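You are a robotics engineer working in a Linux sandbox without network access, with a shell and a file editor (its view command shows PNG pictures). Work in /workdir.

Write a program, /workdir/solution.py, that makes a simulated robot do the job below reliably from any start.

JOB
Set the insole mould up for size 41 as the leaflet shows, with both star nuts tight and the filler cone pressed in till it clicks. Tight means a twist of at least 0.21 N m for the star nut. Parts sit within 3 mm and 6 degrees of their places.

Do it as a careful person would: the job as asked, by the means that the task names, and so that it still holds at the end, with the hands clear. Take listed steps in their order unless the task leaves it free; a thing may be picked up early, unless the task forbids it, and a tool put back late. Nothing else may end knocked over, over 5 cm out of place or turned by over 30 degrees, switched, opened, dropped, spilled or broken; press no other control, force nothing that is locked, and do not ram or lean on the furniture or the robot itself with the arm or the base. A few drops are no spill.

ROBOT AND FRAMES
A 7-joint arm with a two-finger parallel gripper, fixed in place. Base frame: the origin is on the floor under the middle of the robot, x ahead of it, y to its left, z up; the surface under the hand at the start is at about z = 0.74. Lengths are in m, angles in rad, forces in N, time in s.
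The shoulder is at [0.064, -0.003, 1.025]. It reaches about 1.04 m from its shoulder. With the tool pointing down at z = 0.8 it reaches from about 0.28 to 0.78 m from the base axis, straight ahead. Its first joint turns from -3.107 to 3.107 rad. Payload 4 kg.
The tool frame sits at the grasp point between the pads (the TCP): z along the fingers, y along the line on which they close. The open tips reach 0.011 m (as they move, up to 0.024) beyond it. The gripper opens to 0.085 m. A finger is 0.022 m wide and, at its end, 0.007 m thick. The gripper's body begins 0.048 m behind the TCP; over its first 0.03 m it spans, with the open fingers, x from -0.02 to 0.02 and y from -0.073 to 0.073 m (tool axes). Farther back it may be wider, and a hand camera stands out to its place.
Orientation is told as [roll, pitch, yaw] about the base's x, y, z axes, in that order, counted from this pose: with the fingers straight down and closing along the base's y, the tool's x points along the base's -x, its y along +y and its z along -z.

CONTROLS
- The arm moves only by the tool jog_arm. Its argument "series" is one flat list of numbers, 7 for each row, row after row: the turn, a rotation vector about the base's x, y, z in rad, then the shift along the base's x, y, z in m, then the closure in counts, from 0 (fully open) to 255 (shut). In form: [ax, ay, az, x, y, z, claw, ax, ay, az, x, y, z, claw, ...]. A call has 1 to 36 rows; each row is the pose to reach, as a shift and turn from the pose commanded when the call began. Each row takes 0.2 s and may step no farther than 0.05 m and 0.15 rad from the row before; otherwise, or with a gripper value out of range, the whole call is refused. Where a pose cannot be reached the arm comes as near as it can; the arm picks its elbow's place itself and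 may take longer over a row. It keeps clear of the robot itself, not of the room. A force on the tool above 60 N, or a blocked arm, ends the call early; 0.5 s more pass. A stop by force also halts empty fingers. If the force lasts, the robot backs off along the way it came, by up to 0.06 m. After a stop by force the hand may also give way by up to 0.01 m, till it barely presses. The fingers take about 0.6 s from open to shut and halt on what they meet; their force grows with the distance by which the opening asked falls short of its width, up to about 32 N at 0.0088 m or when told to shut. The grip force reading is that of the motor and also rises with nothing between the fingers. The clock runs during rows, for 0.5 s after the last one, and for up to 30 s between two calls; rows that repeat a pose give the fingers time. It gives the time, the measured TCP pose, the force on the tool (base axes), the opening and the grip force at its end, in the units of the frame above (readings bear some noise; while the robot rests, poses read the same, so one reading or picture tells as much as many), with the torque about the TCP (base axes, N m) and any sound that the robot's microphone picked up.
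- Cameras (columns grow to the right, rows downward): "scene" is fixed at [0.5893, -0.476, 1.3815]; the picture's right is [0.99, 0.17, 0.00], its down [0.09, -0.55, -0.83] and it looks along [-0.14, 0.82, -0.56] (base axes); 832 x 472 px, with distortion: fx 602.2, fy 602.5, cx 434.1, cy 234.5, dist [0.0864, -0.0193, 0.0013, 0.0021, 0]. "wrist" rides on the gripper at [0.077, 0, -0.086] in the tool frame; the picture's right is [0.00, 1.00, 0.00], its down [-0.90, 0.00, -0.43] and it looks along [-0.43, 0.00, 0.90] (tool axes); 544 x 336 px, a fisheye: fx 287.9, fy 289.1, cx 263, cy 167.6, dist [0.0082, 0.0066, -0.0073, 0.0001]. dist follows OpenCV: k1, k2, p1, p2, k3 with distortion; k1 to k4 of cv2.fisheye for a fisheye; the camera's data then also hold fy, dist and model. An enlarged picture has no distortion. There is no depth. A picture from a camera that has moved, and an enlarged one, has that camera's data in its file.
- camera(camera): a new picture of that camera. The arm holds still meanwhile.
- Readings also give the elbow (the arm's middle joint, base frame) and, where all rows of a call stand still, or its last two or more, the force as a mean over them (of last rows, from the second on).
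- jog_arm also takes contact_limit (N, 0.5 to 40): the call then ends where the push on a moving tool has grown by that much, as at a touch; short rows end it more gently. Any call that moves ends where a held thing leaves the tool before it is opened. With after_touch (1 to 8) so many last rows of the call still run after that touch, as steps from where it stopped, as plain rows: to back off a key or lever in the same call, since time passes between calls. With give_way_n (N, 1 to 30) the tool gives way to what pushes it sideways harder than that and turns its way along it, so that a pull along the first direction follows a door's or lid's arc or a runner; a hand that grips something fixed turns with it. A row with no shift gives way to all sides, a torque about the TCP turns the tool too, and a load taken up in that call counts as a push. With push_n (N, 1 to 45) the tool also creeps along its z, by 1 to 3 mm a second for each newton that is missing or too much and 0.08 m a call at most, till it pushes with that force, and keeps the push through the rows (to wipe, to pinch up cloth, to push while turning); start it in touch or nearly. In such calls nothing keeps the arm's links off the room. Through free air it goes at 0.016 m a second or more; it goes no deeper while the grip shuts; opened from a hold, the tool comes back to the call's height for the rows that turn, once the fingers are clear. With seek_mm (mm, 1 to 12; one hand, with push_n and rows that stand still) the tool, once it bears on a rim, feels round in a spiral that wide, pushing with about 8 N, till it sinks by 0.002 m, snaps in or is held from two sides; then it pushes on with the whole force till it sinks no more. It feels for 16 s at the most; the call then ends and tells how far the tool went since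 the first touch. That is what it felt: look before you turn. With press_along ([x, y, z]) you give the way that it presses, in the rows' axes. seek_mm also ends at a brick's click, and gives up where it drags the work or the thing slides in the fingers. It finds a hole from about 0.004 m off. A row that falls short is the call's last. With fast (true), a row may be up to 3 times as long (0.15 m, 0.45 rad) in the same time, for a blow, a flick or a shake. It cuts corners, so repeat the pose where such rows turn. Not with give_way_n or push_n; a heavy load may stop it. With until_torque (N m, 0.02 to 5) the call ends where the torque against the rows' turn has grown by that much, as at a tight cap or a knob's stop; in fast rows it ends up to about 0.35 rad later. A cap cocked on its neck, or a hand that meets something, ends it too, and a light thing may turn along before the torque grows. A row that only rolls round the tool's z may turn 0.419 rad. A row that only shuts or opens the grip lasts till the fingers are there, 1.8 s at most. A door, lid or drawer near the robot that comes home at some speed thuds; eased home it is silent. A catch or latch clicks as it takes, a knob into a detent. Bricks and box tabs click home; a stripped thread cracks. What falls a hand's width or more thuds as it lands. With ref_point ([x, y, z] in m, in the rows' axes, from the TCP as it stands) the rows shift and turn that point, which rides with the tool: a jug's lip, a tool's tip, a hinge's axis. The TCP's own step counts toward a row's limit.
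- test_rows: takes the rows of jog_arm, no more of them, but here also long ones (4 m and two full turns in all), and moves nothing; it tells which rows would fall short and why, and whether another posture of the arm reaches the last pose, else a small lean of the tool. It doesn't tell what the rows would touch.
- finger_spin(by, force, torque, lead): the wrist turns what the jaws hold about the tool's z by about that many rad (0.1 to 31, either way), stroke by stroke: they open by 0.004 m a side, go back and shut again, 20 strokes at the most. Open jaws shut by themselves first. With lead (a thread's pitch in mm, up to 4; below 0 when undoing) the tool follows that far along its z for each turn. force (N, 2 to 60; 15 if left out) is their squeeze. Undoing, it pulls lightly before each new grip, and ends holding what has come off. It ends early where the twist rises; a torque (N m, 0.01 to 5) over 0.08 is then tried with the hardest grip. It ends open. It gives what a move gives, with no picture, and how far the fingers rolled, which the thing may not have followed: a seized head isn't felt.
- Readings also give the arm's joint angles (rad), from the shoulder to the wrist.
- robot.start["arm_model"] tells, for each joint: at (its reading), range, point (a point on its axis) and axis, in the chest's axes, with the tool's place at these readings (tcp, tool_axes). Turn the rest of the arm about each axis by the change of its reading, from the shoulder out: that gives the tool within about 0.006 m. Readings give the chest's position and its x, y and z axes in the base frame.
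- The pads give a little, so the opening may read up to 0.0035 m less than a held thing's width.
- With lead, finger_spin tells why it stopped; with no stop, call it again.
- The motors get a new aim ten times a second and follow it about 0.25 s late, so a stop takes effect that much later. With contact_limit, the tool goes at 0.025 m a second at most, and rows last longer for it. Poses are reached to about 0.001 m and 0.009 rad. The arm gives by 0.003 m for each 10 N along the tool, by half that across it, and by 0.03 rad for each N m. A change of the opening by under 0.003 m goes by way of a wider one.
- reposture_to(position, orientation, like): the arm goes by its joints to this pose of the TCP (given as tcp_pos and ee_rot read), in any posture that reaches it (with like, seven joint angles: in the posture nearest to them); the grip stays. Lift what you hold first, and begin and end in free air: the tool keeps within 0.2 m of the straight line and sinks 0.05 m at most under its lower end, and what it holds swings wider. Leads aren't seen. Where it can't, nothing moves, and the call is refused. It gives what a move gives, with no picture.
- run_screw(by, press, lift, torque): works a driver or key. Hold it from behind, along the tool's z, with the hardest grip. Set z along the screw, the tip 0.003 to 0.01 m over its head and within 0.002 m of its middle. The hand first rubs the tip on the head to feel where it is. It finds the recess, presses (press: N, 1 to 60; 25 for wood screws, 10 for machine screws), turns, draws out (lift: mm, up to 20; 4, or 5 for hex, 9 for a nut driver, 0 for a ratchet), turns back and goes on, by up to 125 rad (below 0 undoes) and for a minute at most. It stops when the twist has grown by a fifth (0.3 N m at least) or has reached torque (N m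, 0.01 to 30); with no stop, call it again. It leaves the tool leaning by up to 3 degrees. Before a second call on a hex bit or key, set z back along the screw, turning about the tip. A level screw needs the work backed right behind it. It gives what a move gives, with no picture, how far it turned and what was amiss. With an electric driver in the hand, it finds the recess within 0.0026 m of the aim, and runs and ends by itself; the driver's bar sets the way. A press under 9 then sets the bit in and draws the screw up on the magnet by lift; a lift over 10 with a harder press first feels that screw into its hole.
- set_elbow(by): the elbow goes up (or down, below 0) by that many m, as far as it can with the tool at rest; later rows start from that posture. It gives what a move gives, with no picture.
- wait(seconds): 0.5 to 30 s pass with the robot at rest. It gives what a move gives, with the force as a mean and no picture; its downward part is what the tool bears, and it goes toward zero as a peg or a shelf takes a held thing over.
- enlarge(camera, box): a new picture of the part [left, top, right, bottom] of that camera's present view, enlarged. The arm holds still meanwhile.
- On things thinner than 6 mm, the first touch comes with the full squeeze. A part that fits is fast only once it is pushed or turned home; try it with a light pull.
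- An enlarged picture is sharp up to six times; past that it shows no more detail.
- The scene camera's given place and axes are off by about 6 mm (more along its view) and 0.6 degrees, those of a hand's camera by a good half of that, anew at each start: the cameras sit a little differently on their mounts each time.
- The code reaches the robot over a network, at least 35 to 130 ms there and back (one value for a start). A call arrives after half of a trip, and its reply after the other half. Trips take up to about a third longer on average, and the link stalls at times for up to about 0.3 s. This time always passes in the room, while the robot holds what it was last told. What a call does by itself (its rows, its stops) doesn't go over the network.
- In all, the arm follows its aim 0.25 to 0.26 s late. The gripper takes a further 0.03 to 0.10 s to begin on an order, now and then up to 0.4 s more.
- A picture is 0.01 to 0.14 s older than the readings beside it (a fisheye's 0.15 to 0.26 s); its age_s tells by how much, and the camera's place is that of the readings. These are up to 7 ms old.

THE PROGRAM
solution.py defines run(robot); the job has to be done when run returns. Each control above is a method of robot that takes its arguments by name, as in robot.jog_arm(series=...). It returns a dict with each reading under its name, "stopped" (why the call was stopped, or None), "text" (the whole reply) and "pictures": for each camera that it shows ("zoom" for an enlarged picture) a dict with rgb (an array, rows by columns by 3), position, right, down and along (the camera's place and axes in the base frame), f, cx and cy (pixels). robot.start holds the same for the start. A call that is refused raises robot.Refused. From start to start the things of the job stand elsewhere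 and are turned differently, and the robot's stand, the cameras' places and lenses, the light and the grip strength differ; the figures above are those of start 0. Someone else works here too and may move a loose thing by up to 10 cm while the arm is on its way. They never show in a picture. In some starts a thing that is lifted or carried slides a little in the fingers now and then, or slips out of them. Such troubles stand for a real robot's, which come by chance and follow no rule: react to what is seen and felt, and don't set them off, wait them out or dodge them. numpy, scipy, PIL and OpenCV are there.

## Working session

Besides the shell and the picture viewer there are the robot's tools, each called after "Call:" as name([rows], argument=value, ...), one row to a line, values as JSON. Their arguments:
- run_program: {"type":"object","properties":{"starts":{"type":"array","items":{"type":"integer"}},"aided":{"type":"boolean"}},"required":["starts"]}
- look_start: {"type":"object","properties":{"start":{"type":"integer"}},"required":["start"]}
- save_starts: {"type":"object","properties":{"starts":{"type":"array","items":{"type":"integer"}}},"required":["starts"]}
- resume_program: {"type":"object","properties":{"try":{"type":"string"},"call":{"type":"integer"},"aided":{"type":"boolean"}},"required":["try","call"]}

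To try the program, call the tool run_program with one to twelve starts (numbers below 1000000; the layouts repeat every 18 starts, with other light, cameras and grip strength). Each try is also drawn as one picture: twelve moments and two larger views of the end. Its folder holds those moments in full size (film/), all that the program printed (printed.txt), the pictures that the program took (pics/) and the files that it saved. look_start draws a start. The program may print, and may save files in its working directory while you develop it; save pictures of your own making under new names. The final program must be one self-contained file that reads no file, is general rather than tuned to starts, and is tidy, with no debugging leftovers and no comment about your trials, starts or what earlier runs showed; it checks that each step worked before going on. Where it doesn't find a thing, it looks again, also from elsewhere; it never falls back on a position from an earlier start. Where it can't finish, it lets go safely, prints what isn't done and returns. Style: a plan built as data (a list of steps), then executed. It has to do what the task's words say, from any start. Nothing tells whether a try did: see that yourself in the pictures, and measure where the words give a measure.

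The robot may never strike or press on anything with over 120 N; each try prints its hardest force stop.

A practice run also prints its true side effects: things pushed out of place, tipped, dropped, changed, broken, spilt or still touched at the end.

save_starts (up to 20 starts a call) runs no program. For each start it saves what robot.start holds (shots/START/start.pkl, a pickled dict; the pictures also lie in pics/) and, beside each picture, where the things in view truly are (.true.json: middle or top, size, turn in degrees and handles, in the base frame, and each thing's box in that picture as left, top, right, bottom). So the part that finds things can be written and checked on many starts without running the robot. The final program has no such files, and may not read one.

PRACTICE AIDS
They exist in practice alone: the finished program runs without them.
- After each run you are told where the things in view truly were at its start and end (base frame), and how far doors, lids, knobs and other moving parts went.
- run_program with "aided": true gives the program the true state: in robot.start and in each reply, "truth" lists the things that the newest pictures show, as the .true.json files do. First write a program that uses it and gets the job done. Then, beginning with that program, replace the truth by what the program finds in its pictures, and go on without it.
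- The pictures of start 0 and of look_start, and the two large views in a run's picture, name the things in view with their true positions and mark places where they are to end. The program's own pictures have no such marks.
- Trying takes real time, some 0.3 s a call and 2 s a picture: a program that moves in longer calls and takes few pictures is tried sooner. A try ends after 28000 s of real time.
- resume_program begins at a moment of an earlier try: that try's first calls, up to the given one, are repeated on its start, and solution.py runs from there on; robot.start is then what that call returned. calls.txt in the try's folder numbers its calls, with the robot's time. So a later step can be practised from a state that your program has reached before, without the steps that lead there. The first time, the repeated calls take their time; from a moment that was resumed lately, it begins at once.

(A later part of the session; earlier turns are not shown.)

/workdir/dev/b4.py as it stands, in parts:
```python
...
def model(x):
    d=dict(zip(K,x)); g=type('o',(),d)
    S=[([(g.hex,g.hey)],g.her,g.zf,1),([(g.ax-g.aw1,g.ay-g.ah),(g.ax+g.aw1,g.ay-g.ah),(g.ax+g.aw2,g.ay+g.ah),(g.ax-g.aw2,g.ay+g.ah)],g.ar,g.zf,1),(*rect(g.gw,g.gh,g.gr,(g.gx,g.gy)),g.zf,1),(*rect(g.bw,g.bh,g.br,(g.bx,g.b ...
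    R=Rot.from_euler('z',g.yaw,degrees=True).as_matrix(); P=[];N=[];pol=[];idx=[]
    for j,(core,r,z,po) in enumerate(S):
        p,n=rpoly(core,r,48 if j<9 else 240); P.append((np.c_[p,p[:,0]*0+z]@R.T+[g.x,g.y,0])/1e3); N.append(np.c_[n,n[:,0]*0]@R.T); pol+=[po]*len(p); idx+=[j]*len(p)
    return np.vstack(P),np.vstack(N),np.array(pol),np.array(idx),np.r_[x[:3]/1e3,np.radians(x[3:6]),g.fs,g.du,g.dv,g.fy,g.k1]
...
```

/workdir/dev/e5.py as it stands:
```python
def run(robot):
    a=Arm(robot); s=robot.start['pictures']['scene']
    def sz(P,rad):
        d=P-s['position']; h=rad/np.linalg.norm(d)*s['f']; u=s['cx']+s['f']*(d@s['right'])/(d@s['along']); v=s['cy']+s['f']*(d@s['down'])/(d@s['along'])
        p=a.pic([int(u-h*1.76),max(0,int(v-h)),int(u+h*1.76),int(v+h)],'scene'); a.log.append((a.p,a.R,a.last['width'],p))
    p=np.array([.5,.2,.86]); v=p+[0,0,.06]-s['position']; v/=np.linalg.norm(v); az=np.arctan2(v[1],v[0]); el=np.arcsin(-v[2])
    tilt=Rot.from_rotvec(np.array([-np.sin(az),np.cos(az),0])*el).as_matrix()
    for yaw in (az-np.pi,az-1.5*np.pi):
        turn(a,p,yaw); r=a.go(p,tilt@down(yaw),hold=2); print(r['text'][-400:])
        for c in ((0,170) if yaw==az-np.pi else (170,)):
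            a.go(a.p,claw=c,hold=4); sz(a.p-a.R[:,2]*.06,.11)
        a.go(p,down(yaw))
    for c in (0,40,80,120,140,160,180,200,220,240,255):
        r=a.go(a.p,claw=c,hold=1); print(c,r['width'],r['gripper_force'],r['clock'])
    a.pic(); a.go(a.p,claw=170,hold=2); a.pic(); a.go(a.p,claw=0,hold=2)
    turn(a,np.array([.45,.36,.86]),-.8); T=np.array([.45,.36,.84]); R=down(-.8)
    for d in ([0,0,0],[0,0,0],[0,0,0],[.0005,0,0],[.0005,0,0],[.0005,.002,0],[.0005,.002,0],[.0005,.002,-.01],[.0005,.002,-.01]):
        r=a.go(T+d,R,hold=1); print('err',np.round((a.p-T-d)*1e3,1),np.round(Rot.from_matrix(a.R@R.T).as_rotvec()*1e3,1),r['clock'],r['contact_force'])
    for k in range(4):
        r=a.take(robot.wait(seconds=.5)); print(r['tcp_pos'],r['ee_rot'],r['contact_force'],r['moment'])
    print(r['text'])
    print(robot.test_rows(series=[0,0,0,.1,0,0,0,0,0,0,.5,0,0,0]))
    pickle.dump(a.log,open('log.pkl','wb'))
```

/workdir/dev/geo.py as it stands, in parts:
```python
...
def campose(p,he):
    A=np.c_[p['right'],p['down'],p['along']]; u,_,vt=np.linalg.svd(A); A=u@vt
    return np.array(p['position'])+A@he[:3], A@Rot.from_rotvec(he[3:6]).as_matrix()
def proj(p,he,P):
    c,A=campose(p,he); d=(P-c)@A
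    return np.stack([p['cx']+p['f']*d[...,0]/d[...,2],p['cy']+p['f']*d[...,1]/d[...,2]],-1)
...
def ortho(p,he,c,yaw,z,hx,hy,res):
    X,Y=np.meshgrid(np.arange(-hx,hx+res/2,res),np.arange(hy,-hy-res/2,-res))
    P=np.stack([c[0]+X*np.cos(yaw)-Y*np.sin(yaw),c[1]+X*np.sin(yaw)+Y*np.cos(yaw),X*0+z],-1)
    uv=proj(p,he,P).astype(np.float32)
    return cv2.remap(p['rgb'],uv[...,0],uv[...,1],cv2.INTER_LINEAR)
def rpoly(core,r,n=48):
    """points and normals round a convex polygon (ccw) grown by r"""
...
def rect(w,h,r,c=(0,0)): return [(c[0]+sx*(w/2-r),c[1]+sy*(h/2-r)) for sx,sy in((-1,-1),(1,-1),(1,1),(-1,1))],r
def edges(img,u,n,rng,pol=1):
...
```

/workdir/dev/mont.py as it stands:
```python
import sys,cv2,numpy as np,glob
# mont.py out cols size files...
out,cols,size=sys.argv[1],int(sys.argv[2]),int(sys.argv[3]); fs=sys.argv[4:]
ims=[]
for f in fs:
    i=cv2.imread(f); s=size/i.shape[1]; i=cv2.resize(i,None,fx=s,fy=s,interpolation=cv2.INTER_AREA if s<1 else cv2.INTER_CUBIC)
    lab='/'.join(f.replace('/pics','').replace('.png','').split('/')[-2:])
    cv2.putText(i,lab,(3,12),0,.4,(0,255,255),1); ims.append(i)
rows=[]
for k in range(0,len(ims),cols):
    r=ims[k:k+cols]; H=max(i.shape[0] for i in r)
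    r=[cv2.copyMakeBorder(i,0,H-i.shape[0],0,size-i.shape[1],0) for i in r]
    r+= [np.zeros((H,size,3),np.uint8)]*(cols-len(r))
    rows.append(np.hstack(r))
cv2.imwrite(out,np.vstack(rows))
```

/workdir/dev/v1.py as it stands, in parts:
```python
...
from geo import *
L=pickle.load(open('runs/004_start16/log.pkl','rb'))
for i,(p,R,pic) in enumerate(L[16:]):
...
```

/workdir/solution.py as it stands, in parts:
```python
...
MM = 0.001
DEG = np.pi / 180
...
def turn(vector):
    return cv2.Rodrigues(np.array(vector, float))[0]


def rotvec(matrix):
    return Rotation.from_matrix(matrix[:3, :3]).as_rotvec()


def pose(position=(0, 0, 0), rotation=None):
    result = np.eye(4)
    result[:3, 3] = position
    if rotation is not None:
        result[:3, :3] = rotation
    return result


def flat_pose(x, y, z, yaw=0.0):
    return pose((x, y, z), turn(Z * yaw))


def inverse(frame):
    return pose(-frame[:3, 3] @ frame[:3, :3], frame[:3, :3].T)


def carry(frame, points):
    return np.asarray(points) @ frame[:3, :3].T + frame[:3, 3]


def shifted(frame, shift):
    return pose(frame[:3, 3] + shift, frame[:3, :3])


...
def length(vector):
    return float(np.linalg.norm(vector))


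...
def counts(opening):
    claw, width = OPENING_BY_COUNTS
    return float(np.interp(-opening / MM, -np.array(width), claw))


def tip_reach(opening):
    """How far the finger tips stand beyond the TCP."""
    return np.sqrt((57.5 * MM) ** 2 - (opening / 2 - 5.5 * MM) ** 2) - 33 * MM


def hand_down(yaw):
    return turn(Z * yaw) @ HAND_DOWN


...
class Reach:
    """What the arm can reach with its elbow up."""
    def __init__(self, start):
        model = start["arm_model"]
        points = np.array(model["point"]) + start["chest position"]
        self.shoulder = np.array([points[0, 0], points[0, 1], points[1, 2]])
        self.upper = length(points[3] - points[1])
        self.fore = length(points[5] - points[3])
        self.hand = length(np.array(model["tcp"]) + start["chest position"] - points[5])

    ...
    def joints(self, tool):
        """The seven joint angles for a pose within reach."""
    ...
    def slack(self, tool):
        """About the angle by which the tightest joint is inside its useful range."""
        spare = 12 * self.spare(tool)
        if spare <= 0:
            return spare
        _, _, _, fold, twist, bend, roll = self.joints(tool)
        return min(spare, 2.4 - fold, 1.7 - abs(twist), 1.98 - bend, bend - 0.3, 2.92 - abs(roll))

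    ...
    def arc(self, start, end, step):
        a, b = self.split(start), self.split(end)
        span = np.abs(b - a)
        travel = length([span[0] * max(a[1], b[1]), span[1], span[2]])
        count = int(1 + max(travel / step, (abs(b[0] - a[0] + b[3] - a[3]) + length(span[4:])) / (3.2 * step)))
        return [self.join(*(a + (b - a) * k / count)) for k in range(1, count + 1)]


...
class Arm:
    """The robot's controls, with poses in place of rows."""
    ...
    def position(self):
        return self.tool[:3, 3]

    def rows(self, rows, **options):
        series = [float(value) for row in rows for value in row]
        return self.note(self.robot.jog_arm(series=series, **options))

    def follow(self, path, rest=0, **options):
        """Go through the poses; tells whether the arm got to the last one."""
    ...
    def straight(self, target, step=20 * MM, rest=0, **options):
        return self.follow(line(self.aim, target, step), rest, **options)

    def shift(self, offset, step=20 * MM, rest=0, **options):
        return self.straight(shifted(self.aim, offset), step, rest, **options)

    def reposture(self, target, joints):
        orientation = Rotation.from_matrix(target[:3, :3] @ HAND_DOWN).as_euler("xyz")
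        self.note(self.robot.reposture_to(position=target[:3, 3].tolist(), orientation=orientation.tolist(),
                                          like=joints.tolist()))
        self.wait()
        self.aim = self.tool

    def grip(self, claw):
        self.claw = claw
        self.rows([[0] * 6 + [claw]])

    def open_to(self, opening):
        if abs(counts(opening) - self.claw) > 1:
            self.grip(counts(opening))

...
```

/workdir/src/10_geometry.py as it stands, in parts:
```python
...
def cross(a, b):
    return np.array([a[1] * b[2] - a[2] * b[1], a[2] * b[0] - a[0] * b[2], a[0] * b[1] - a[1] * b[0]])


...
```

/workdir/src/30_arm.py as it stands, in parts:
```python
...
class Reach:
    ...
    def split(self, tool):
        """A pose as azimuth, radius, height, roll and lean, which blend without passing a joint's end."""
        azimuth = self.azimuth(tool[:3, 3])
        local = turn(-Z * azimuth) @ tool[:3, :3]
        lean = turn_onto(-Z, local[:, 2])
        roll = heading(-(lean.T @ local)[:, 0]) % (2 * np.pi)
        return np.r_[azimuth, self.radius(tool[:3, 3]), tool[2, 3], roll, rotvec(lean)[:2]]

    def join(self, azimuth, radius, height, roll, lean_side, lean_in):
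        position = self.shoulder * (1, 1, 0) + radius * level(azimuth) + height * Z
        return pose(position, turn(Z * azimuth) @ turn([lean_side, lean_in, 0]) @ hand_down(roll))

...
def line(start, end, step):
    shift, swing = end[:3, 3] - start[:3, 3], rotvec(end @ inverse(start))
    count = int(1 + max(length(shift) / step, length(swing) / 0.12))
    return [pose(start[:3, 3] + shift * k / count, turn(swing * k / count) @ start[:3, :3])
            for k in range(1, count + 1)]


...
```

View /workdir/dev/v/a.png

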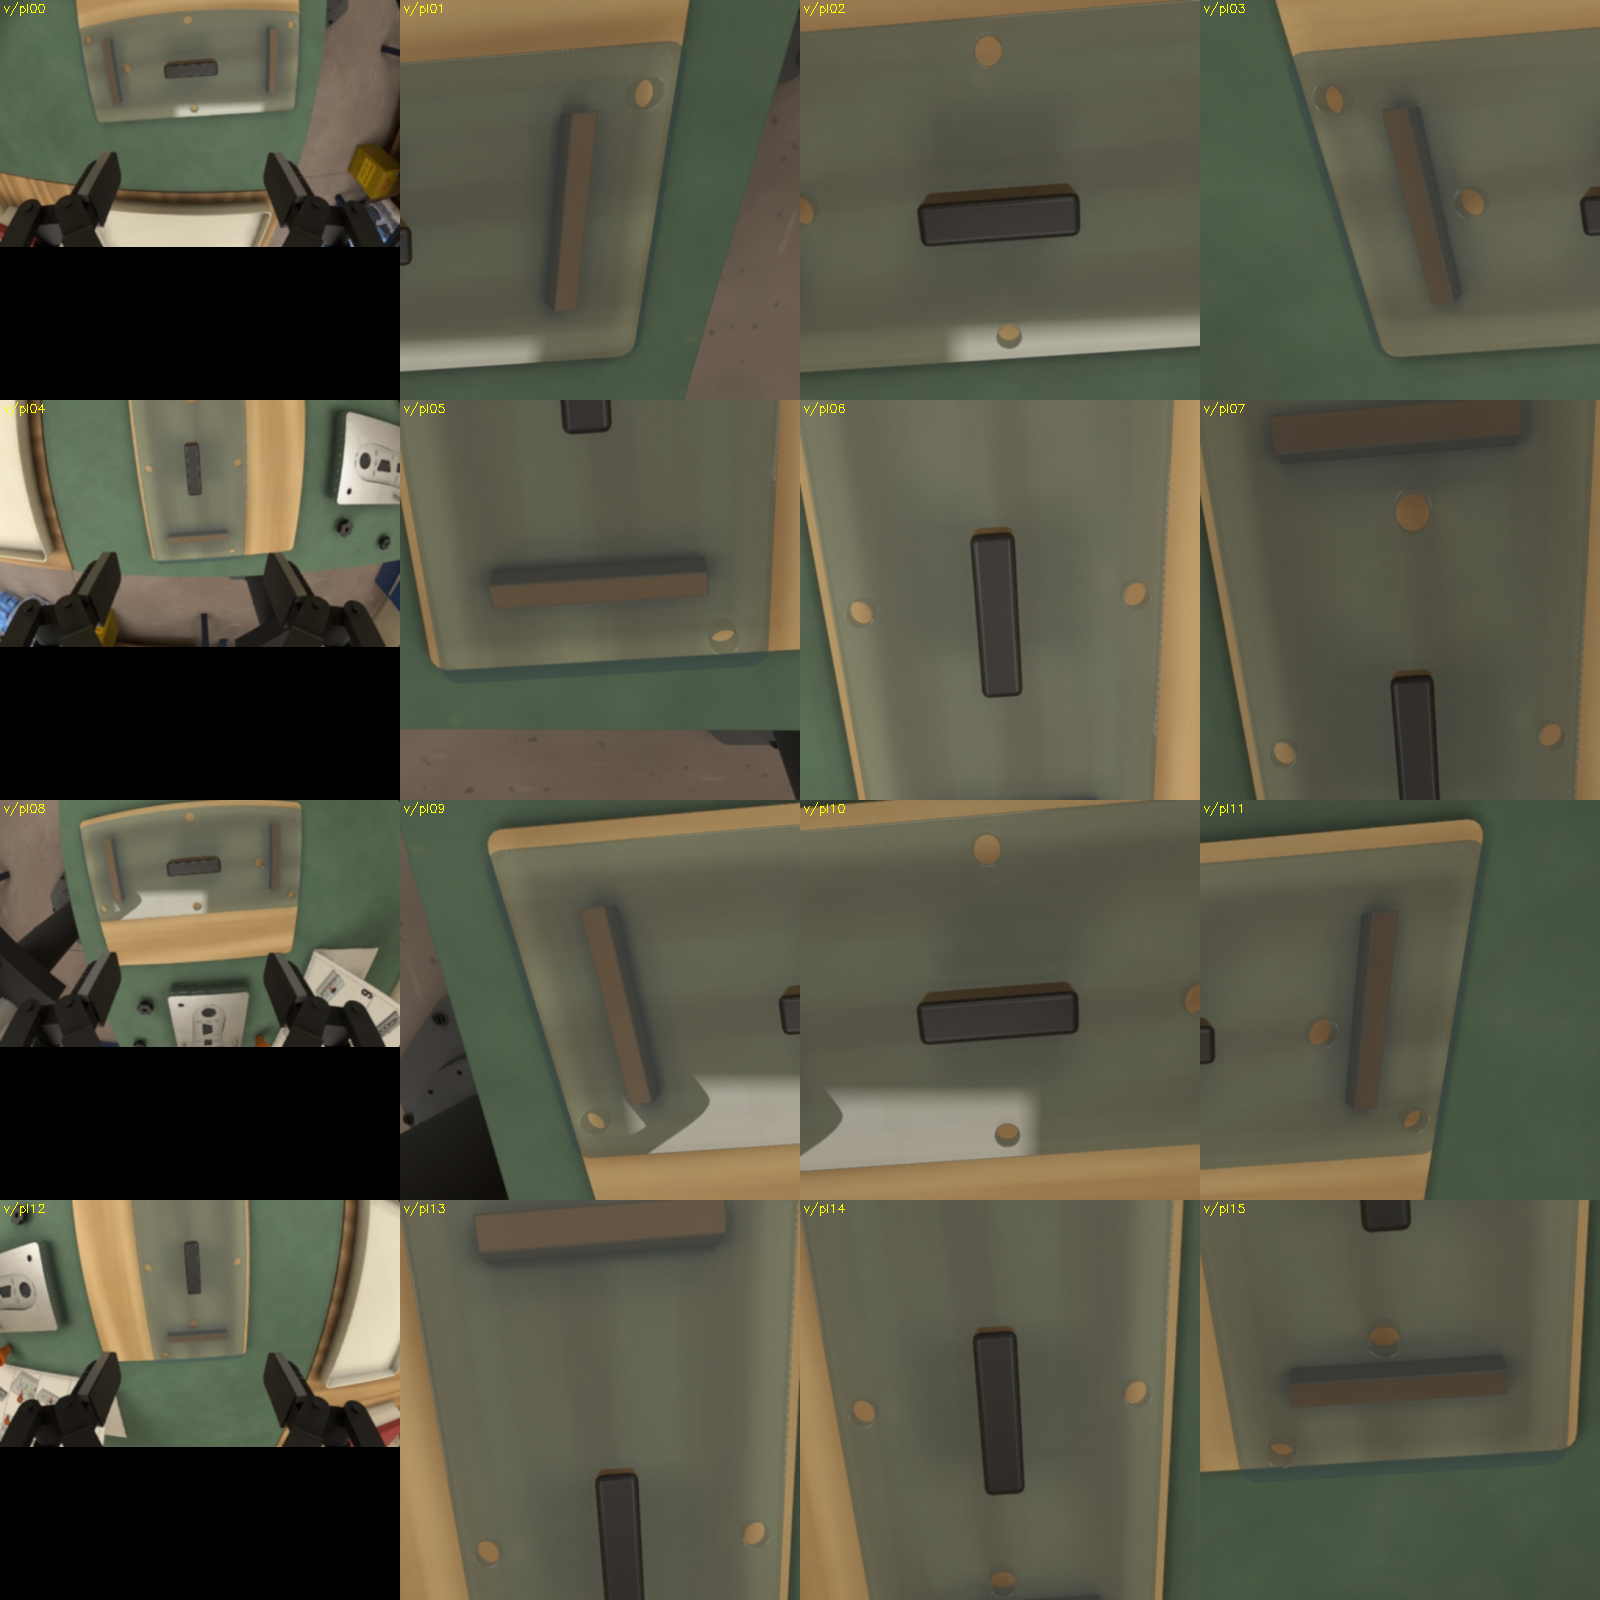

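```bash
cd /workdir; cat > dev/b5.py <<'E'
import sys; sys.path.insert(0,'dev')
from geo import *
np.set_printoptions(precision=2,suppress=True,linewidth=200)
L=pickle.load(open('runs/004_start16/log.pkl','rb'))
V=[p for _,_,p in L if 'dist' not in p]
G=[cv2.cvtColor(p['rgb'],cv2.COLOR_RGB2GRAY).astype(np.float32) for p in V]
def fit(P0,free,model,V,G,rngs):
    K=list(P0); x=np.array(list(P0.values()),float); x0=x.copy(); free=[K.index(k) for k in free]
    mod=lambda x:model(type('o',(),dict(zip(K,x))))
    for it,rng in enumerate(rngs):
        P,N,pol,idx,he=mod(x); obs=[]
        for p,g in zip(V,G):
            u=proj(p,he,P); T=np.cross([0,0,1],N); t=proj(p,he,P+T*1e-4)-u; n=np.c_[t[:,1],-t[:,0]]; n/=np.linalg.norm(n,axis=1)[:,None]
            n*=np.sign(((proj(p,he,P+N*1e-4)-u)*n).sum(1))[:,None]
            e,ok,st=edges(g,u,n,rng,pol[:,0,None]); ok&=st>3
            face=((campose(p,he)[0]-P)*N).sum(1); ok&=(pol[:,1]*face>=0)
            obs.append((e,n,ok))
        def res(y):
            xx=x.copy(); xx[free]=y; P,N,_,_,he=mod(xx)
            return np.concatenate([((proj(p,he,P[ok])-e[ok])*n[ok]).sum(1) for p,(e,n,ok) in zip(V,obs)]+[(xx-x0)*.02])
        r=least_squares(res,x[free],loss='soft_l1',f_scale=.5); x[free]=r.x
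    print(np.median(abs(r.fun)),len(r.fun),{k:round(float(v),2) for k,v in zip(K,x) if K.index(k) in free}); return dict(zip(K,x))
def build(g,S):
    R=Rot.from_euler('z',g.yaw,degrees=True).as_matrix(); P=[];N=[];pol=[];idx=[]
    for j,(core,r,z,po,fa) in enumerate(S):
        p,n=rpoly(core,r,48); P.append((np.c_[p,p[:,0]*0+z]@R.T+[g.x,g.y,0])/1e3); N.append(np.c_[n,n[:,0]*0]@R.T); pol+=[(po,fa)]*len(p); idx+=[j]*len(p)
    return np.vstack(P),np.vstack(N),np.array(pol),np.array(idx),np.r_[g.hx/1e3,g.hy/1e3,g.hz/1e3,np.radians([g.ra,g.rb,g.rc])]
def mould(g):
    return build(g,[([(-96,0)],14.5,g.zf,1,0),([(-58,-10.95),(-22,-10.95),(-29.1,3.75),(-50.9,3.75)],3.65,g.zf,1,0),(*rect(27,19,2.5,(14,-3)),g.zf,1,0),(*rect(21,37,9,(59,1)),g.zf,1,0),([(104,7)],9,g.zf,1,0),([(-132,-50)],5.7,g.zt,1,0),([(132,-50)],5.7,g.zt,1,0),(*rect(310,144,8),g.zt,-1,0)])
if __name__=='__main__':
  H=fit(dict(hx=0,hy=0,hz=0,ra=0,rb=0,rc=0,x=471,y=425,yaw=-42,zf=758,zt=768),['hx','hy','hz','ra','rb','rc','x','y','yaw'],mould,V[:12],G[:12],(25,15,8,5,4,3))
  def plate(g):
    S=[(*rect(g.hl,g.hw,g.hr),g.zh,1,0)]
    for c,r in (((g.s1x,g.s1y),g.sr),((g.s2x,g.s2y),g.sr),((g.p1x,g.p1y),g.pr),((g.p2x,g.p2y),g.pr),((g.cx,g.cy),g.cr)):
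        S+=[([c],r,g.zt,-1,1),([c],r,g.zb,-1,-1)]
    return build(g,S)
  P=dict(H,x=183,y=667,yaw=49,hl=60,hw=15,hr=3,zh=802,zt=773,zb=763,s1x=0,s1y=57,s2x=0,s2y=-57,sr=5,p1x=-132,p1y=-50,p2x=132,p2y=-50,pr=5.7,cx=82,cy=0,cr=6.5)
  he=np.r_[H['hx']/1e3,H['hy']/1e3,H['hz']/1e3,np.radians([H['ra'],H['rb'],H['rc']])]; np.save('dev/he16.npy',he)
  P=fit(P,['x','y','yaw','hl','hw','hr','zh','zt','zb','s1y','s2y','sr','p1x','p1y','p2x','p2y','pr','cx','cy','cr'],plate,V[12:],G[12:],(15,10,8,5,4,3))
  o=[ortho(p,he,(P['x']/1e3,P['y']/1e3),np.radians(P['yaw']),.773,.16,.08,.0002) for p in V[12:15]]
  im=np.max(o,0)
  for x in range(-150,151,50): cv2.line(im,(800+x*5,0),(800+x*5,800),(255,0,0),1)
  for y in range(-50,51,50): cv2.line(im,(0,400-y*5),(1600,400-y*5),(255,0,0),1)
  cv2.imwrite('dev/v/a.png',im[...,::-1])
E
python3 dev/b5.py
cat > dev/v2.py <<'E'
import pickle,cv2,numpy as np
L=pickle.load(open('runs/005_start16/log.pkl','rb')); print(L.keys())
for k in L:
    if 'nut' in k or 'cone' in k or 'pin' in k:
        for i,(p,R,z) in enumerate(L[k][1]): cv2.imwrite(f'dev/v/q{k[-3:]}{i}.png',z['rgb'][...,::-1]); print(k,np.round(z['position'],3),np.round(z['along'],2),z['f'])
E
python3 dev/v2.py; python3 dev/mont.py dev/v/b.png 3 500 dev/v/q*.png
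```

```text
0.6463506389107787 1902 {'hx': -13.45, 'hy': 4.1, 'hz': 5.45, 'ra': -0.33, 'rb': 7.48, 'rc': -15.45, 'x': 471.11, 'y': 424.3, 'yaw': -25.16}
0.7361360722570883 537 {'x': 182.42, 'y': 666.29, 'yaw': 61.25, 'zt': 772.59, 'hl': 60.24, 'hw': 15.59, 'hr': 6.05, 'zh': 798.06, 'zb': 760.88, 's1y': 54.18, 's2y': -58.04, 'sr': 0.4, 'p1x': -122.64, 'p1y': -18.65, 'p2x': 124.19, 'p2y': -78.69, 'pr': 22.9, 'cx': 82.38, 'cy': 2.55, 'cr': 6.04}
dict_keys(['heel core', 'arch core', 'gold size plug', 'ball core', 'toe core', 'guide pin', 'star nut', 'filler cone'])
guide pin [0.666 0.309 0.955] [ 0.36 -0.25 -0.9 ] 1299.5
guide pin [0.54  0.39  0.934] [ 0.36 -0.23 -0.9 ] 1681.8
guide pin [0.721 0.37  0.959] [-0.24 -0.35 -0.9 ] 1684.1
star nut [0.386 0.274 0.939] [ 0.4  -0.16 -0.9 ] 1375.9
star nut [0.236 0.33  0.919] [ 0.4  -0.16 -0.9 ] 1702.9
star nut [0.418 0.346 0.937] [-0.18 -0.4  -0.9 ] 1668.0
filler cone [0.553 0.485 0.955] [ 0.39 -0.19 -0.9 ] 1349.9
filler cone [0.476 0.614 0.934] [ 0.28 -0.33 -0.9 ] 1719.8
filler cone [0.603 0.567 0.953] [-0.14 -0.4  -0.9 ] 1645.4
```

View /workdir/dev/v/b.png

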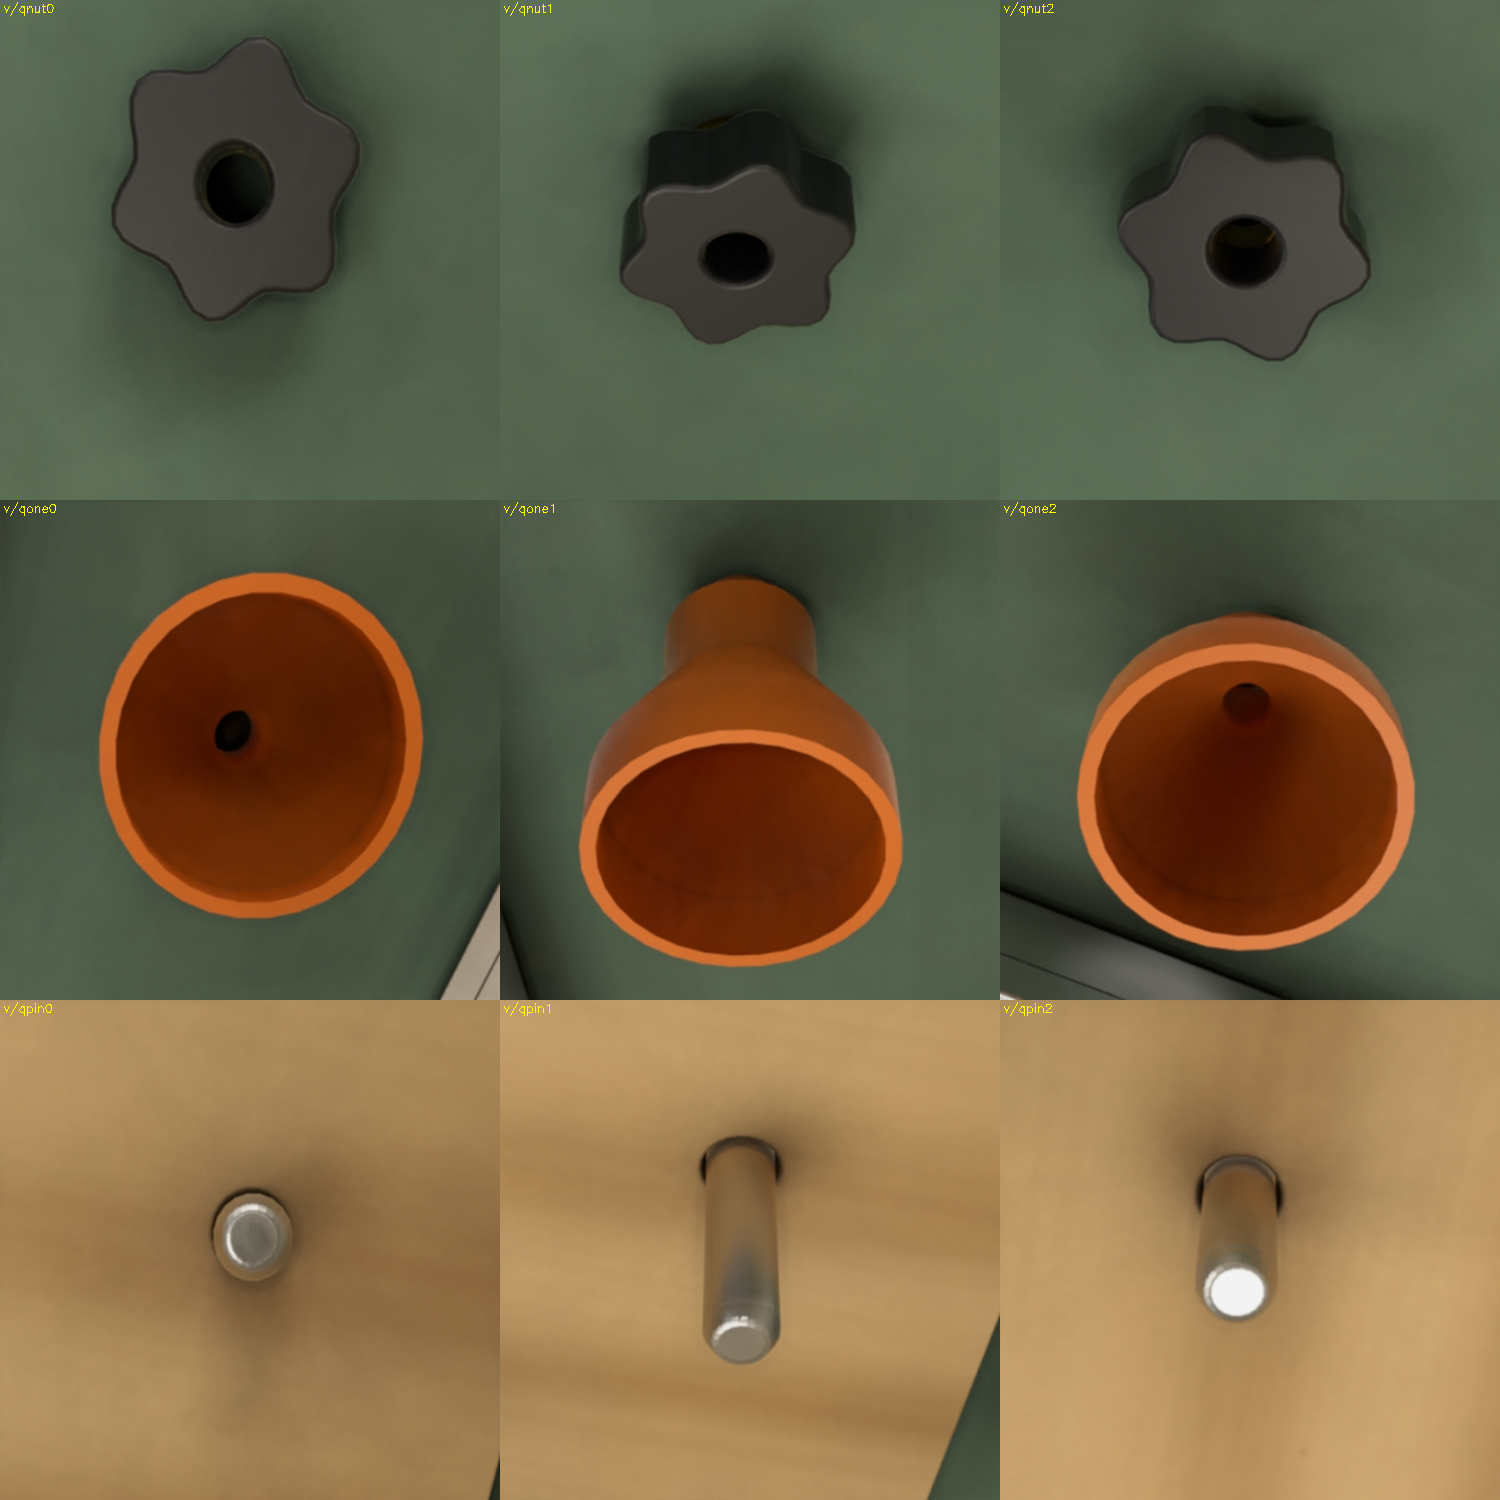

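```bash
cd /workdir; sed -i 's/+\[(xx-x0)\*.02\])/+[(xx-x0)*np.array([3 if k in ("ra","rb","rc") else .3 if k in ("hx","hy","hz") else .05 for k in K])])/' dev/b5.py; python3 dev/b5.py
```

```text
0.6709887879974958 1902 {'hx': -12.71, 'hy': 3.88, 'hz': 5.35, 'ra': -0.33, 'rb': 7.08, 'rc': -14.61, 'x': 471.1, 'y': 424.3, 'yaw': -26.09}
0.7873384577801092 487 {'x': 182.37, 'y': 666.11, 'yaw': 59.96, 'zt': 770.29, 'hl': 60.36, 'hw': 15.86, 'hr': 6.82, 'zh': 797.9, 'zb': 756.74, 's1y': 53.7, 's2y': -60.22, 'sr': 0.14, 'p1x': -112.72, 'p1y': -21.34, 'p2x': 132.0, 'p2y': -50.0, 'pr': 34.65, 'cx': 83.97, 'cy': 3.22, 'cr': 6.29}
```

View /workdir/dev/v/a.png

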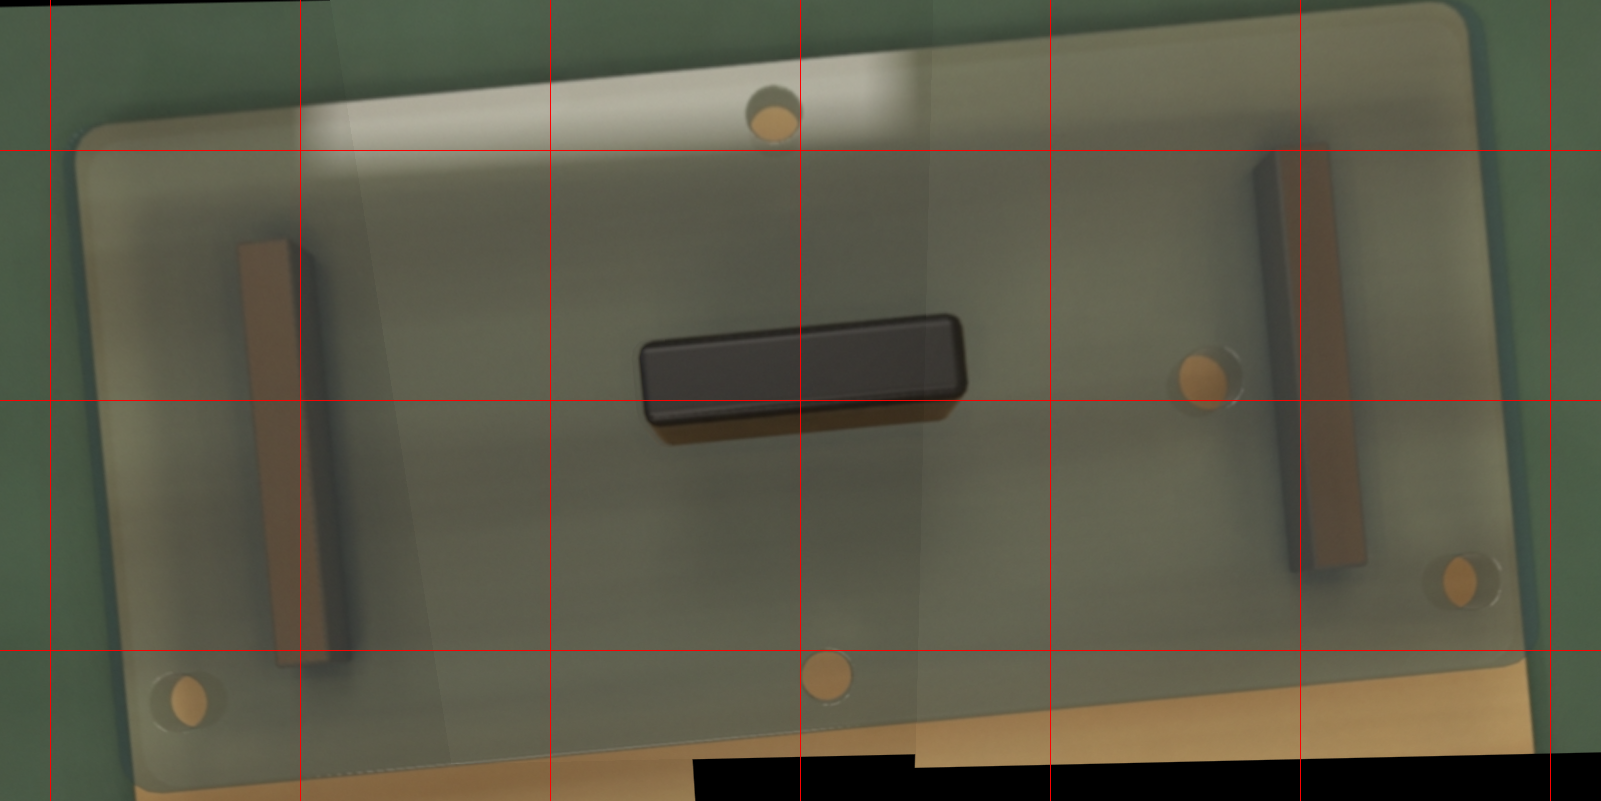

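```bash
cd /workdir; sed -i "s/\['hx','hy','hz','ra','rb','rc','x','y','yaw'\],mould/['hx','hy','hz','ra','rb','rc','x','y'],mould/" dev/b5.py; python3 dev/b5.py; cat runs/004_start16/solution.py | tail -20
```

```text
0.8648603708849429 1833 {'hx': 0.67, 'hy': 1.4, 'hz': 4.5, 'ra': -0.5, 'rb': 0.11, 'rc': -0.2, 'x': 470.98, 'y': 424.18}
0.7087801989660211 1271 {'x': 182.43, 'y': 666.37, 'yaw': 49.13, 'zt': 769.61, 'hl': 60.09, 'hw': 15.63, 'hr': 3.16, 'zh': 797.54, 'zb': 761.69, 's1y': 56.94, 's2y': -57.01, 'sr': 5.13, 'p1x': -132.68, 'p1y': -51.33, 'p2x': 132.72, 'p2y': -50.14, 'pr': 5.46, 'cx': 83.3, 'cy': -4.08, 'cr': 6.13}
        r=a.take(a.r.jog_arm(series=[float(x) for row in rows for x in row]))
        if r['stopped'] or 'short' in r['text']: print(r['text'])
    if tilt: a.go(p,down(yaw,tilt))
def look(a,T,yaw,h,ahead=.03):
    """camera h over T, T 'ahead' in front of its nadir"""
    R=down(yaw); p=np.array(T)+[0,0,h]+R@[ahead,0,0]-R@CAM
    turn(a,p,yaw)
def run(robot):
    a=Arm(robot)
    m=thing(robot,'insole mould'); c=np.array([*m['centre'][:2],.77]); y=np.radians(m['yaw']); ex=np.array([np.cos(y),np.sin(y),0])
    for yaw in (30,-45,-135,-225):
        look(a,c,np.radians(yaw),.26,.05)
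        a.log.append((a.p,a.R,a.pic()))
        for s in (-.1,0,.1): zoom(a,c+ex*s,.075)
    m=thing(robot,'clear mould plate'); c=np.array([*m['centre'][:2],.775]); y=np.radians(m['yaw']); ex=np.array([np.cos(y),np.sin(y),0])
    for yaw in (-225,-135,-45,45):
        look(a,c,np.radians(yaw),.26,.05)
        a.log.append((a.p,a.R,a.pic()))
        for s in (-.1,0,.1): zoom(a,c+ex*s,.075)
    pickle.dump(a.log,open('log.pkl','wb'))
```

```bash
cd /workdir; cat > dev/tab2.py <<'E'
import json,numpy as np,pickle,glob
for s in range(18):
    T={}
    for n in (s,s+18):
        for t in json.load(open(f'shots/{n}/pics/000_scene.true.json'))['things']:
            T.setdefault((t['name'],tuple(t['centre'][:2])),t)
    out=[]
    for (n,_),t in T.items():
        if n in('insole mould','heel core','arch core','toe core','star nut','filler cone','clear mould plate','guide pin','gold size plug'):
            c=np.array(t['centre']); out.append(f"{n.split()[-1 if n in('star nut','filler cone','clear mould plate','guide pin','insole mould') else 0][:4]} {np.hypot(c[0]-.064,c[1]+.003)*100:.0f}"+(f"/{t['tilt']}" if t['tilt'] not in(0,180) else '')+(f"@{t['yaw']:.0f}" if 'mould' in n else ''))
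    print(s,' '.join(out))
E
python3 dev/tab2.py
```

```text
0 moul 54@-72 heel 63 arch 79 gold 55 toe 69 pin 68 pin 72 plat 70@45 nut 56 nut 71 cone 76
1 moul 50@-137 heel 63 arch 63 gold 47 toe 67 pin 61 pin 64 plat 73/3@-44 nut 57 nut 44 cone 70/75
2 moul 66@-32 heel 71 arch 58 gold 57 toe 63 pin 72 pin 75 plat 73@45 nut 53 nut 46 cone 81
3 moul 66@137 heel 77 arch 44 gold 54 toe 58 pin 71 pin 73 plat 78@43 nut 63 nut 69 cone 73
4 moul 57@-56 heel 46 arch 62 gold 55 toe 78 pin 68 pin 72 plat 69@56 nut 73 nut 42 cone 79
5 moul 59@-45 heel 41 arch 72 gold 52 toe 71 pin 67 pin 70 plat 68@42 nut 46 nut 47 cone 74
6 moul 59@-56 heel 39 arch 67/90 gold 48 toe 40 pin 62 pin 65 plat 68@43 nut 68 nut 58 cone 40
7 moul 59@-45 heel 37 arch 51 gold 54 toe 47 pin 67 pin 71 plat 74@126 nut 45 nut 72 cone 62 pin 67
8 moul 58@-24 heel 71 arch 44 gold 58 toe 56 pin 68 pin 73 plat 59@45 nut 41 nut 60 cone 39
9 moul 56@-46 heel 47 arch 72 gold 44 toe 39 pin 59 pin 62 plat 69@42 nut 43 nut 50 cone 42
10 moul 59@-44 heel 73 arch 73 gold 54 toe 66 pin 66 pin 70 plat 73@119 nut 47 nut 54 cone 41
11 moul 55@-42 heel 38 arch 64 gold 52 toe 39 pin 65 pin 69 plat 62@43 nut 44 nut 37 cone 82
12 moul 54@-45 heel 41 arch 72 gold 53 toe 72 pin 63 pin 68 plat 63@35 nut 68 nut 68 cone 63
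13 moul 58@-47 heel 71 arch 75 gold 57 toe 40 pin 69 pin 73 plat 65@39 nut 44 nut 56 cone 82/75
14 moul 57@-137 heel 38 arch 79 gold 55 toe 40 pin 68 pin 72 plat 68@45 nut 65 nut 60 cone 47
15 moul 56@59 heel 41/90 arch 47/90 gold 52 toe 66 pin 67 pin 70 plat 70@48 nut 75 nut 51 cone 53
16 moul 59@-42 heel 74 arch 77 gold 55 toe 48 pin 68 pin 72 plat 68@49 nut 42 nut 47 cone 71
17 moul 57@-47 heel 72 arch 61 gold 56 toe 44 pin 69 pin 72 plat 62@141 nut 46 nut 46 cone 81
```

```bash
cd /workdir; cat > dev/m0.py <<'E'

import pickle
np.set_printoptions(precision=1,suppress=True)
class Dev:
    def __init__(s,robot):
        s.robot=robot; s.arm=Arm(robot); s.reach=Reach(pickle.load(open('/workdir/shots/9/start.pkl','rb')) if 'arm_model' not in robot.start else robot.start)
        s.truth=TRUTH; s.arm.claw=0 if s.arm.width>.08 else counts(s.arm.width)
        m=s.thing('insole mould'); s.M=flat_pose(*m['centre'][:2],0,m['yaw']*DEG); s.myaw=m['yaw']*DEG
    def thing(s,name,k=0): return [t for t in s.truth if t['name']==name][k]
    def say(s,tag):
        r=s.arm.reply; t=r['text']; extra=[l for l in t.split('\n') if not re.match(r'\s*(clock|tcp_pos|ee_rot|contact_force|moment|width|gripper_force|joint|elbow|chest)',l)]
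        print(tag,'t%.0f'%r['clock'],carry(inverse(s.M),s.arm.position)*1e3,'F',s.arm.force,'w%.1f'%(s.arm.width*1e3),'g%.0f'%r['gripper_force'],r['stopped'],' | '.join(extra)[:400])
    def tool(s,p,yaw):
        """of the two hand turns, that with more slack"""
        return max((pose(p,hand_down(yaw+k*np.pi)) for k in (0,1)),key=lambda T:-abs(s.reach.split(T)[3]-np.pi))
    def go(s,T,high=.9):
        a=s.arm
        if a.position[2]<high-.005: a.shift(Z*(high-a.aim[2,3]),.03)
        H=T.copy(); H[2,3]=max(high,T[2,3]); a.follow(s.reach.arc(a.aim,H,.04)); a.straight(T,.03,rest=2); s.settle(T)
    def settle(s,T):
        a=s.arm
        for k in range(3):
            e=T[:3,3]-a.position
            if length(e)<.6*MM: break
            a.shift(e,rest=2)
        print('  settle',k,(a.position-T[:3,3])*1e3,rotvec(a.tool@inverse(T))*1e3)
    def pic(s,box=(190,130,340,280)):
        s.robot.enlarge(camera='wrist',box=list(box))
    def begin(s):
        T=s.reach.join(45*DEG,.5,1.0,np.pi,0,0); s.arm.reposture(T,s.reach.joints(T))
    def pick(s,c,yaw,width,top,depth,R=None):
        a=s.arm; a.open_to(width+.014); z=top-depth+tip_reach(width)
        T=s.tool((c[0],c[1],z),yaw) if R is None else pose((c[0],c[1],z),R)
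        s.go(shifted(T,Z*.03)); a.straight(T,.01,rest=1); s.settle(T); s.say('at')
        a.grip(255); s.say('gripped'); a.shift(Z*.03,.01); s.say('lifted'); return T
E
cat > dev/m1.py <<'E'
def run(robot):
    global TRUTH; TRUTH=robot.start['truth']
    d=Dev(robot); a=d.arm; d.begin()
    for name,spot,width,turned in (('heel core',(-96,0),28,0),('arch core',(-40,-3.6),21,0),('gold size plug',(14,-3),18,0),('toe core',(104,7),17,0),('ball core',(59,1),36,0)):
        t=d.thing(name); yaw=t['yaw']*DEG if 'heel' not in name and 'toe' not in name else d.myaw
        print(name,t['centre'],t['yaw'],t['tilt'])
        T=d.pick(t['centre'],yaw,width*MM,t['foot_top_z'][1],7*MM); d.pic()
        p=carry(d.M,[spot[0]*MM,spot[1]*MM,T[2,3]-t['foot_top_z'][0]+.758])
        if 'arch' in name: G=pose(p,turn(Z*(d.myaw-yaw))@T[:3,:3])
        else: G=d.tool(p,d.myaw)
        print('  slack',d.reach.slack(G))
        d.go(shifted(G,Z*.005)); d.say('over'); d.pic()
        a.shift(-Z*.014,.003,contact_limit=3); d.say('touch')
        a.rows([[0]*6+[255]]*3,push_n=10,seek_mm=4); d.say('seek'); a.aim=a.tool; d.pic()
        a.open_to((width+8)*MM); d.say('open'); a.shift(Z*.04,.01,rest=2); d.pic((150,60,390,300))
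E
cat src/10* src/30* src/40* dev/m0.py dev/m1.py > solution.py
```

```text
(no output)
```

Call:
run_program(starts=[9], aided=true)

```text
start 9: the program ran to its end; ended at 233 s after 124 calls; force stops 0; side effects: none; picture: runs/014_start9/film.png
truly, at the start (base frame, m): insole mould middle [0.353, 0.479, 0.767], turned -46.0 degrees; heel core middle [0.219, 0.443, 0.747], turned 97.0 degrees; arch core middle [0.716, 0.31, 0.747], turned -96.0 degrees; gold size plug middle [0.487, 0.118, 0.765], turned -43.0 degrees; ball core middle [0.458, 0.241, 0.765], turned -43.0 degrees; toe core middle [0.391, 0.209, 0.765], turned 169.0 degrees; guide pin middle [0.546, 0.343, 0.767], turned 137.0 degrees; guide pin middle [0.619, 0.275, 0.767], turned 137.0 degrees; clear mould plate middle [0.068, 0.686, 0.783], turned 42.0 degrees; star nut middle [0.254, 0.388, 0.749], turned 65.0 degrees; star nut middle [0.05, 0.497, 0.758], turned 126.0 degrees; filler cone middle [0.334, 0.322, 0.764], turned 4.0 degrees; grey size plug middle [0.443, 0.159, 0.765], turned -43.0 degrees; mould parts board middle [0.515, 0.236, 0.749], turned -43.0 degrees
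truly, at the end (base frame, m): insole mould middle [0.353, 0.479, 0.767], turned -46.0 degrees; heel core middle [0.286, 0.548, 0.761], turned 97.0 degrees; arch core middle [0.323, 0.505, 0.761], turned -46.0 degrees; gold size plug middle [0.361, 0.467, 0.761], turned 135.0 degrees; ball core middle [0.394, 0.437, 0.761], turned 133.0 degrees; toe core middle [0.43, 0.409, 0.761], turned -8.0 degrees; guide pin middle [0.546, 0.343, 0.767], turned 137.0 degrees; guide pin middle [0.619, 0.275, 0.767], turned 137.0 degrees; clear mould plate middle [0.068, 0.686, 0.783], turned 42.0 degrees; star nut middle [0.254, 0.388, 0.749], turned 65.0 degrees; star nut middle [0.05, 0.497, 0.758], turned 126.0 degrees; filler cone middle [0.334, 0.322, 0.764], turned 4.0 degrees; mould parts board middle [0.515, 0.236, 0.749], turned -43.0 degrees; mould leaflet middle [0.526, 0.685, 0.873], turned -31.0 degrees; grey size plug middle [0.443, 0.159, 0.765], turned -43.0 degrees; mould lid board middle [0.096, 0.655, 0.751], turned -48.0 degrees
  -4.4 -10.8]
  settle 2 [-0.5 -0.5 -0.2] [  8.4  -4.4 -10.8]
at t156 [ 220.6 -160.9  789.2] F [-0.5  0.3  0.1] w30.9 g0 None mean force: [-0.15, -0.01, -0.26]
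gripped t157 [ 220.6 -161.   789.2] F [ 0.  -0.6 -0.6] w16.6 g24 None mean force: [0.09, -0.14, -0.06]
lifted t158 [ 219.4 -160.9  819.6] F [-0.1  0.  -0.7] w16.6 g24 None 
  slack 0.5564629885455847
  settle 2 [-0.5 -0.3  0.5] [ -7.1   0.2 -12.2]
over t171 [103.8   6.5 794.9] F [0.  0.  0.2] w16.6 g24 None mean force: [0.21, -0.23, -0.21]
touch t172 [104.1   7.  783.9] F [1.3 1.2 0.8] w16.6 g23 stopped in row 5: the force on the tool changed by as much as was asked; the commanded pose now lies on the row's line, as far along as the tool got stopped in row 5: the force on the tool changed by as much as was asked; the commanded pose now lies on the row's line, as far along as the tool got
seek t190 [105.3   6.9 783.4] F [0.7 1.8 3.8] w16.6 g24 None mean force: [0.3, -0.33, 7.79] | the tool went since the first touch: [0.0008, -0.0008, -0.0006]
open t191 [105.    6.8 783.3] F [-0.2 -0.3 -0.5] w24.7 g0 None mean force: [-0.16, -0.01, 0.09]
ball core [0.458, 0.241, 0.765] -43.0 0
  settle 1 [ 0.3 -0.5 -0. ] [11.5 -3.8  2.9]
  settle 2 [-0.3  0.1 -0.1] [11.5 -3.8  2.9]
at t209 [243.9 -89.9 788. ] F [0.6 0.1 0.6] w49.8 g0 None mean force: [-0.42, 0.04, 0.04]
gripped t210 [243.9 -89.9 788. ] F [ 0.5  0.  -0.1] w35.8 g24 None mean force: [0.03, 0.37, 0.27]
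lifted t212 [243.6 -90.4 818. ] F [ 0.2 -0.1 -0.2] w35.8 g24 None 
  slack 0.5510929444926753
  settle 1 [ 0.2 -0.3 -0. ] [-9.1  6.5 -2.2]
over t222 [ 59.3   1.  793.1] F [-0.1  0.  -0.7] w35.8 g24 None mean force: [0.07, -0.13, -0.21]
touch t224 [ 59.    1.2 784.3] F [-0.3  0.   1.4] w35.8 g24 stopped in row 5: the force on the tool changed by as much as was asked; the commanded pose now lies on the row's line, as far along as the tool got stopped in row 5: the force on the tool changed by as much as was asked; the commanded pose now lies on the row's line, as far along as the tool got
seek t230 [ 59.1   0.5 784.4] F [0.1 0.4 1.1] w35.8 g24 stopped in row 3: it sank and bears again, or is held from two sides; the commanded pose is now the measured one mean force: [-0.59, -1.46, 7.21] | the tool went since the first touch: [-0.0005, -0.0008, 0.0004] | stopped in row 3: it sank and bears again, or is held from two sides; the commanded pose is now the measured one
open t231 [ 59.2   0.4 784.2] F [ 0.1 -0.7  1.1] w44.1 g0 None mean force: [0.13, 0.09, 0.05]
```

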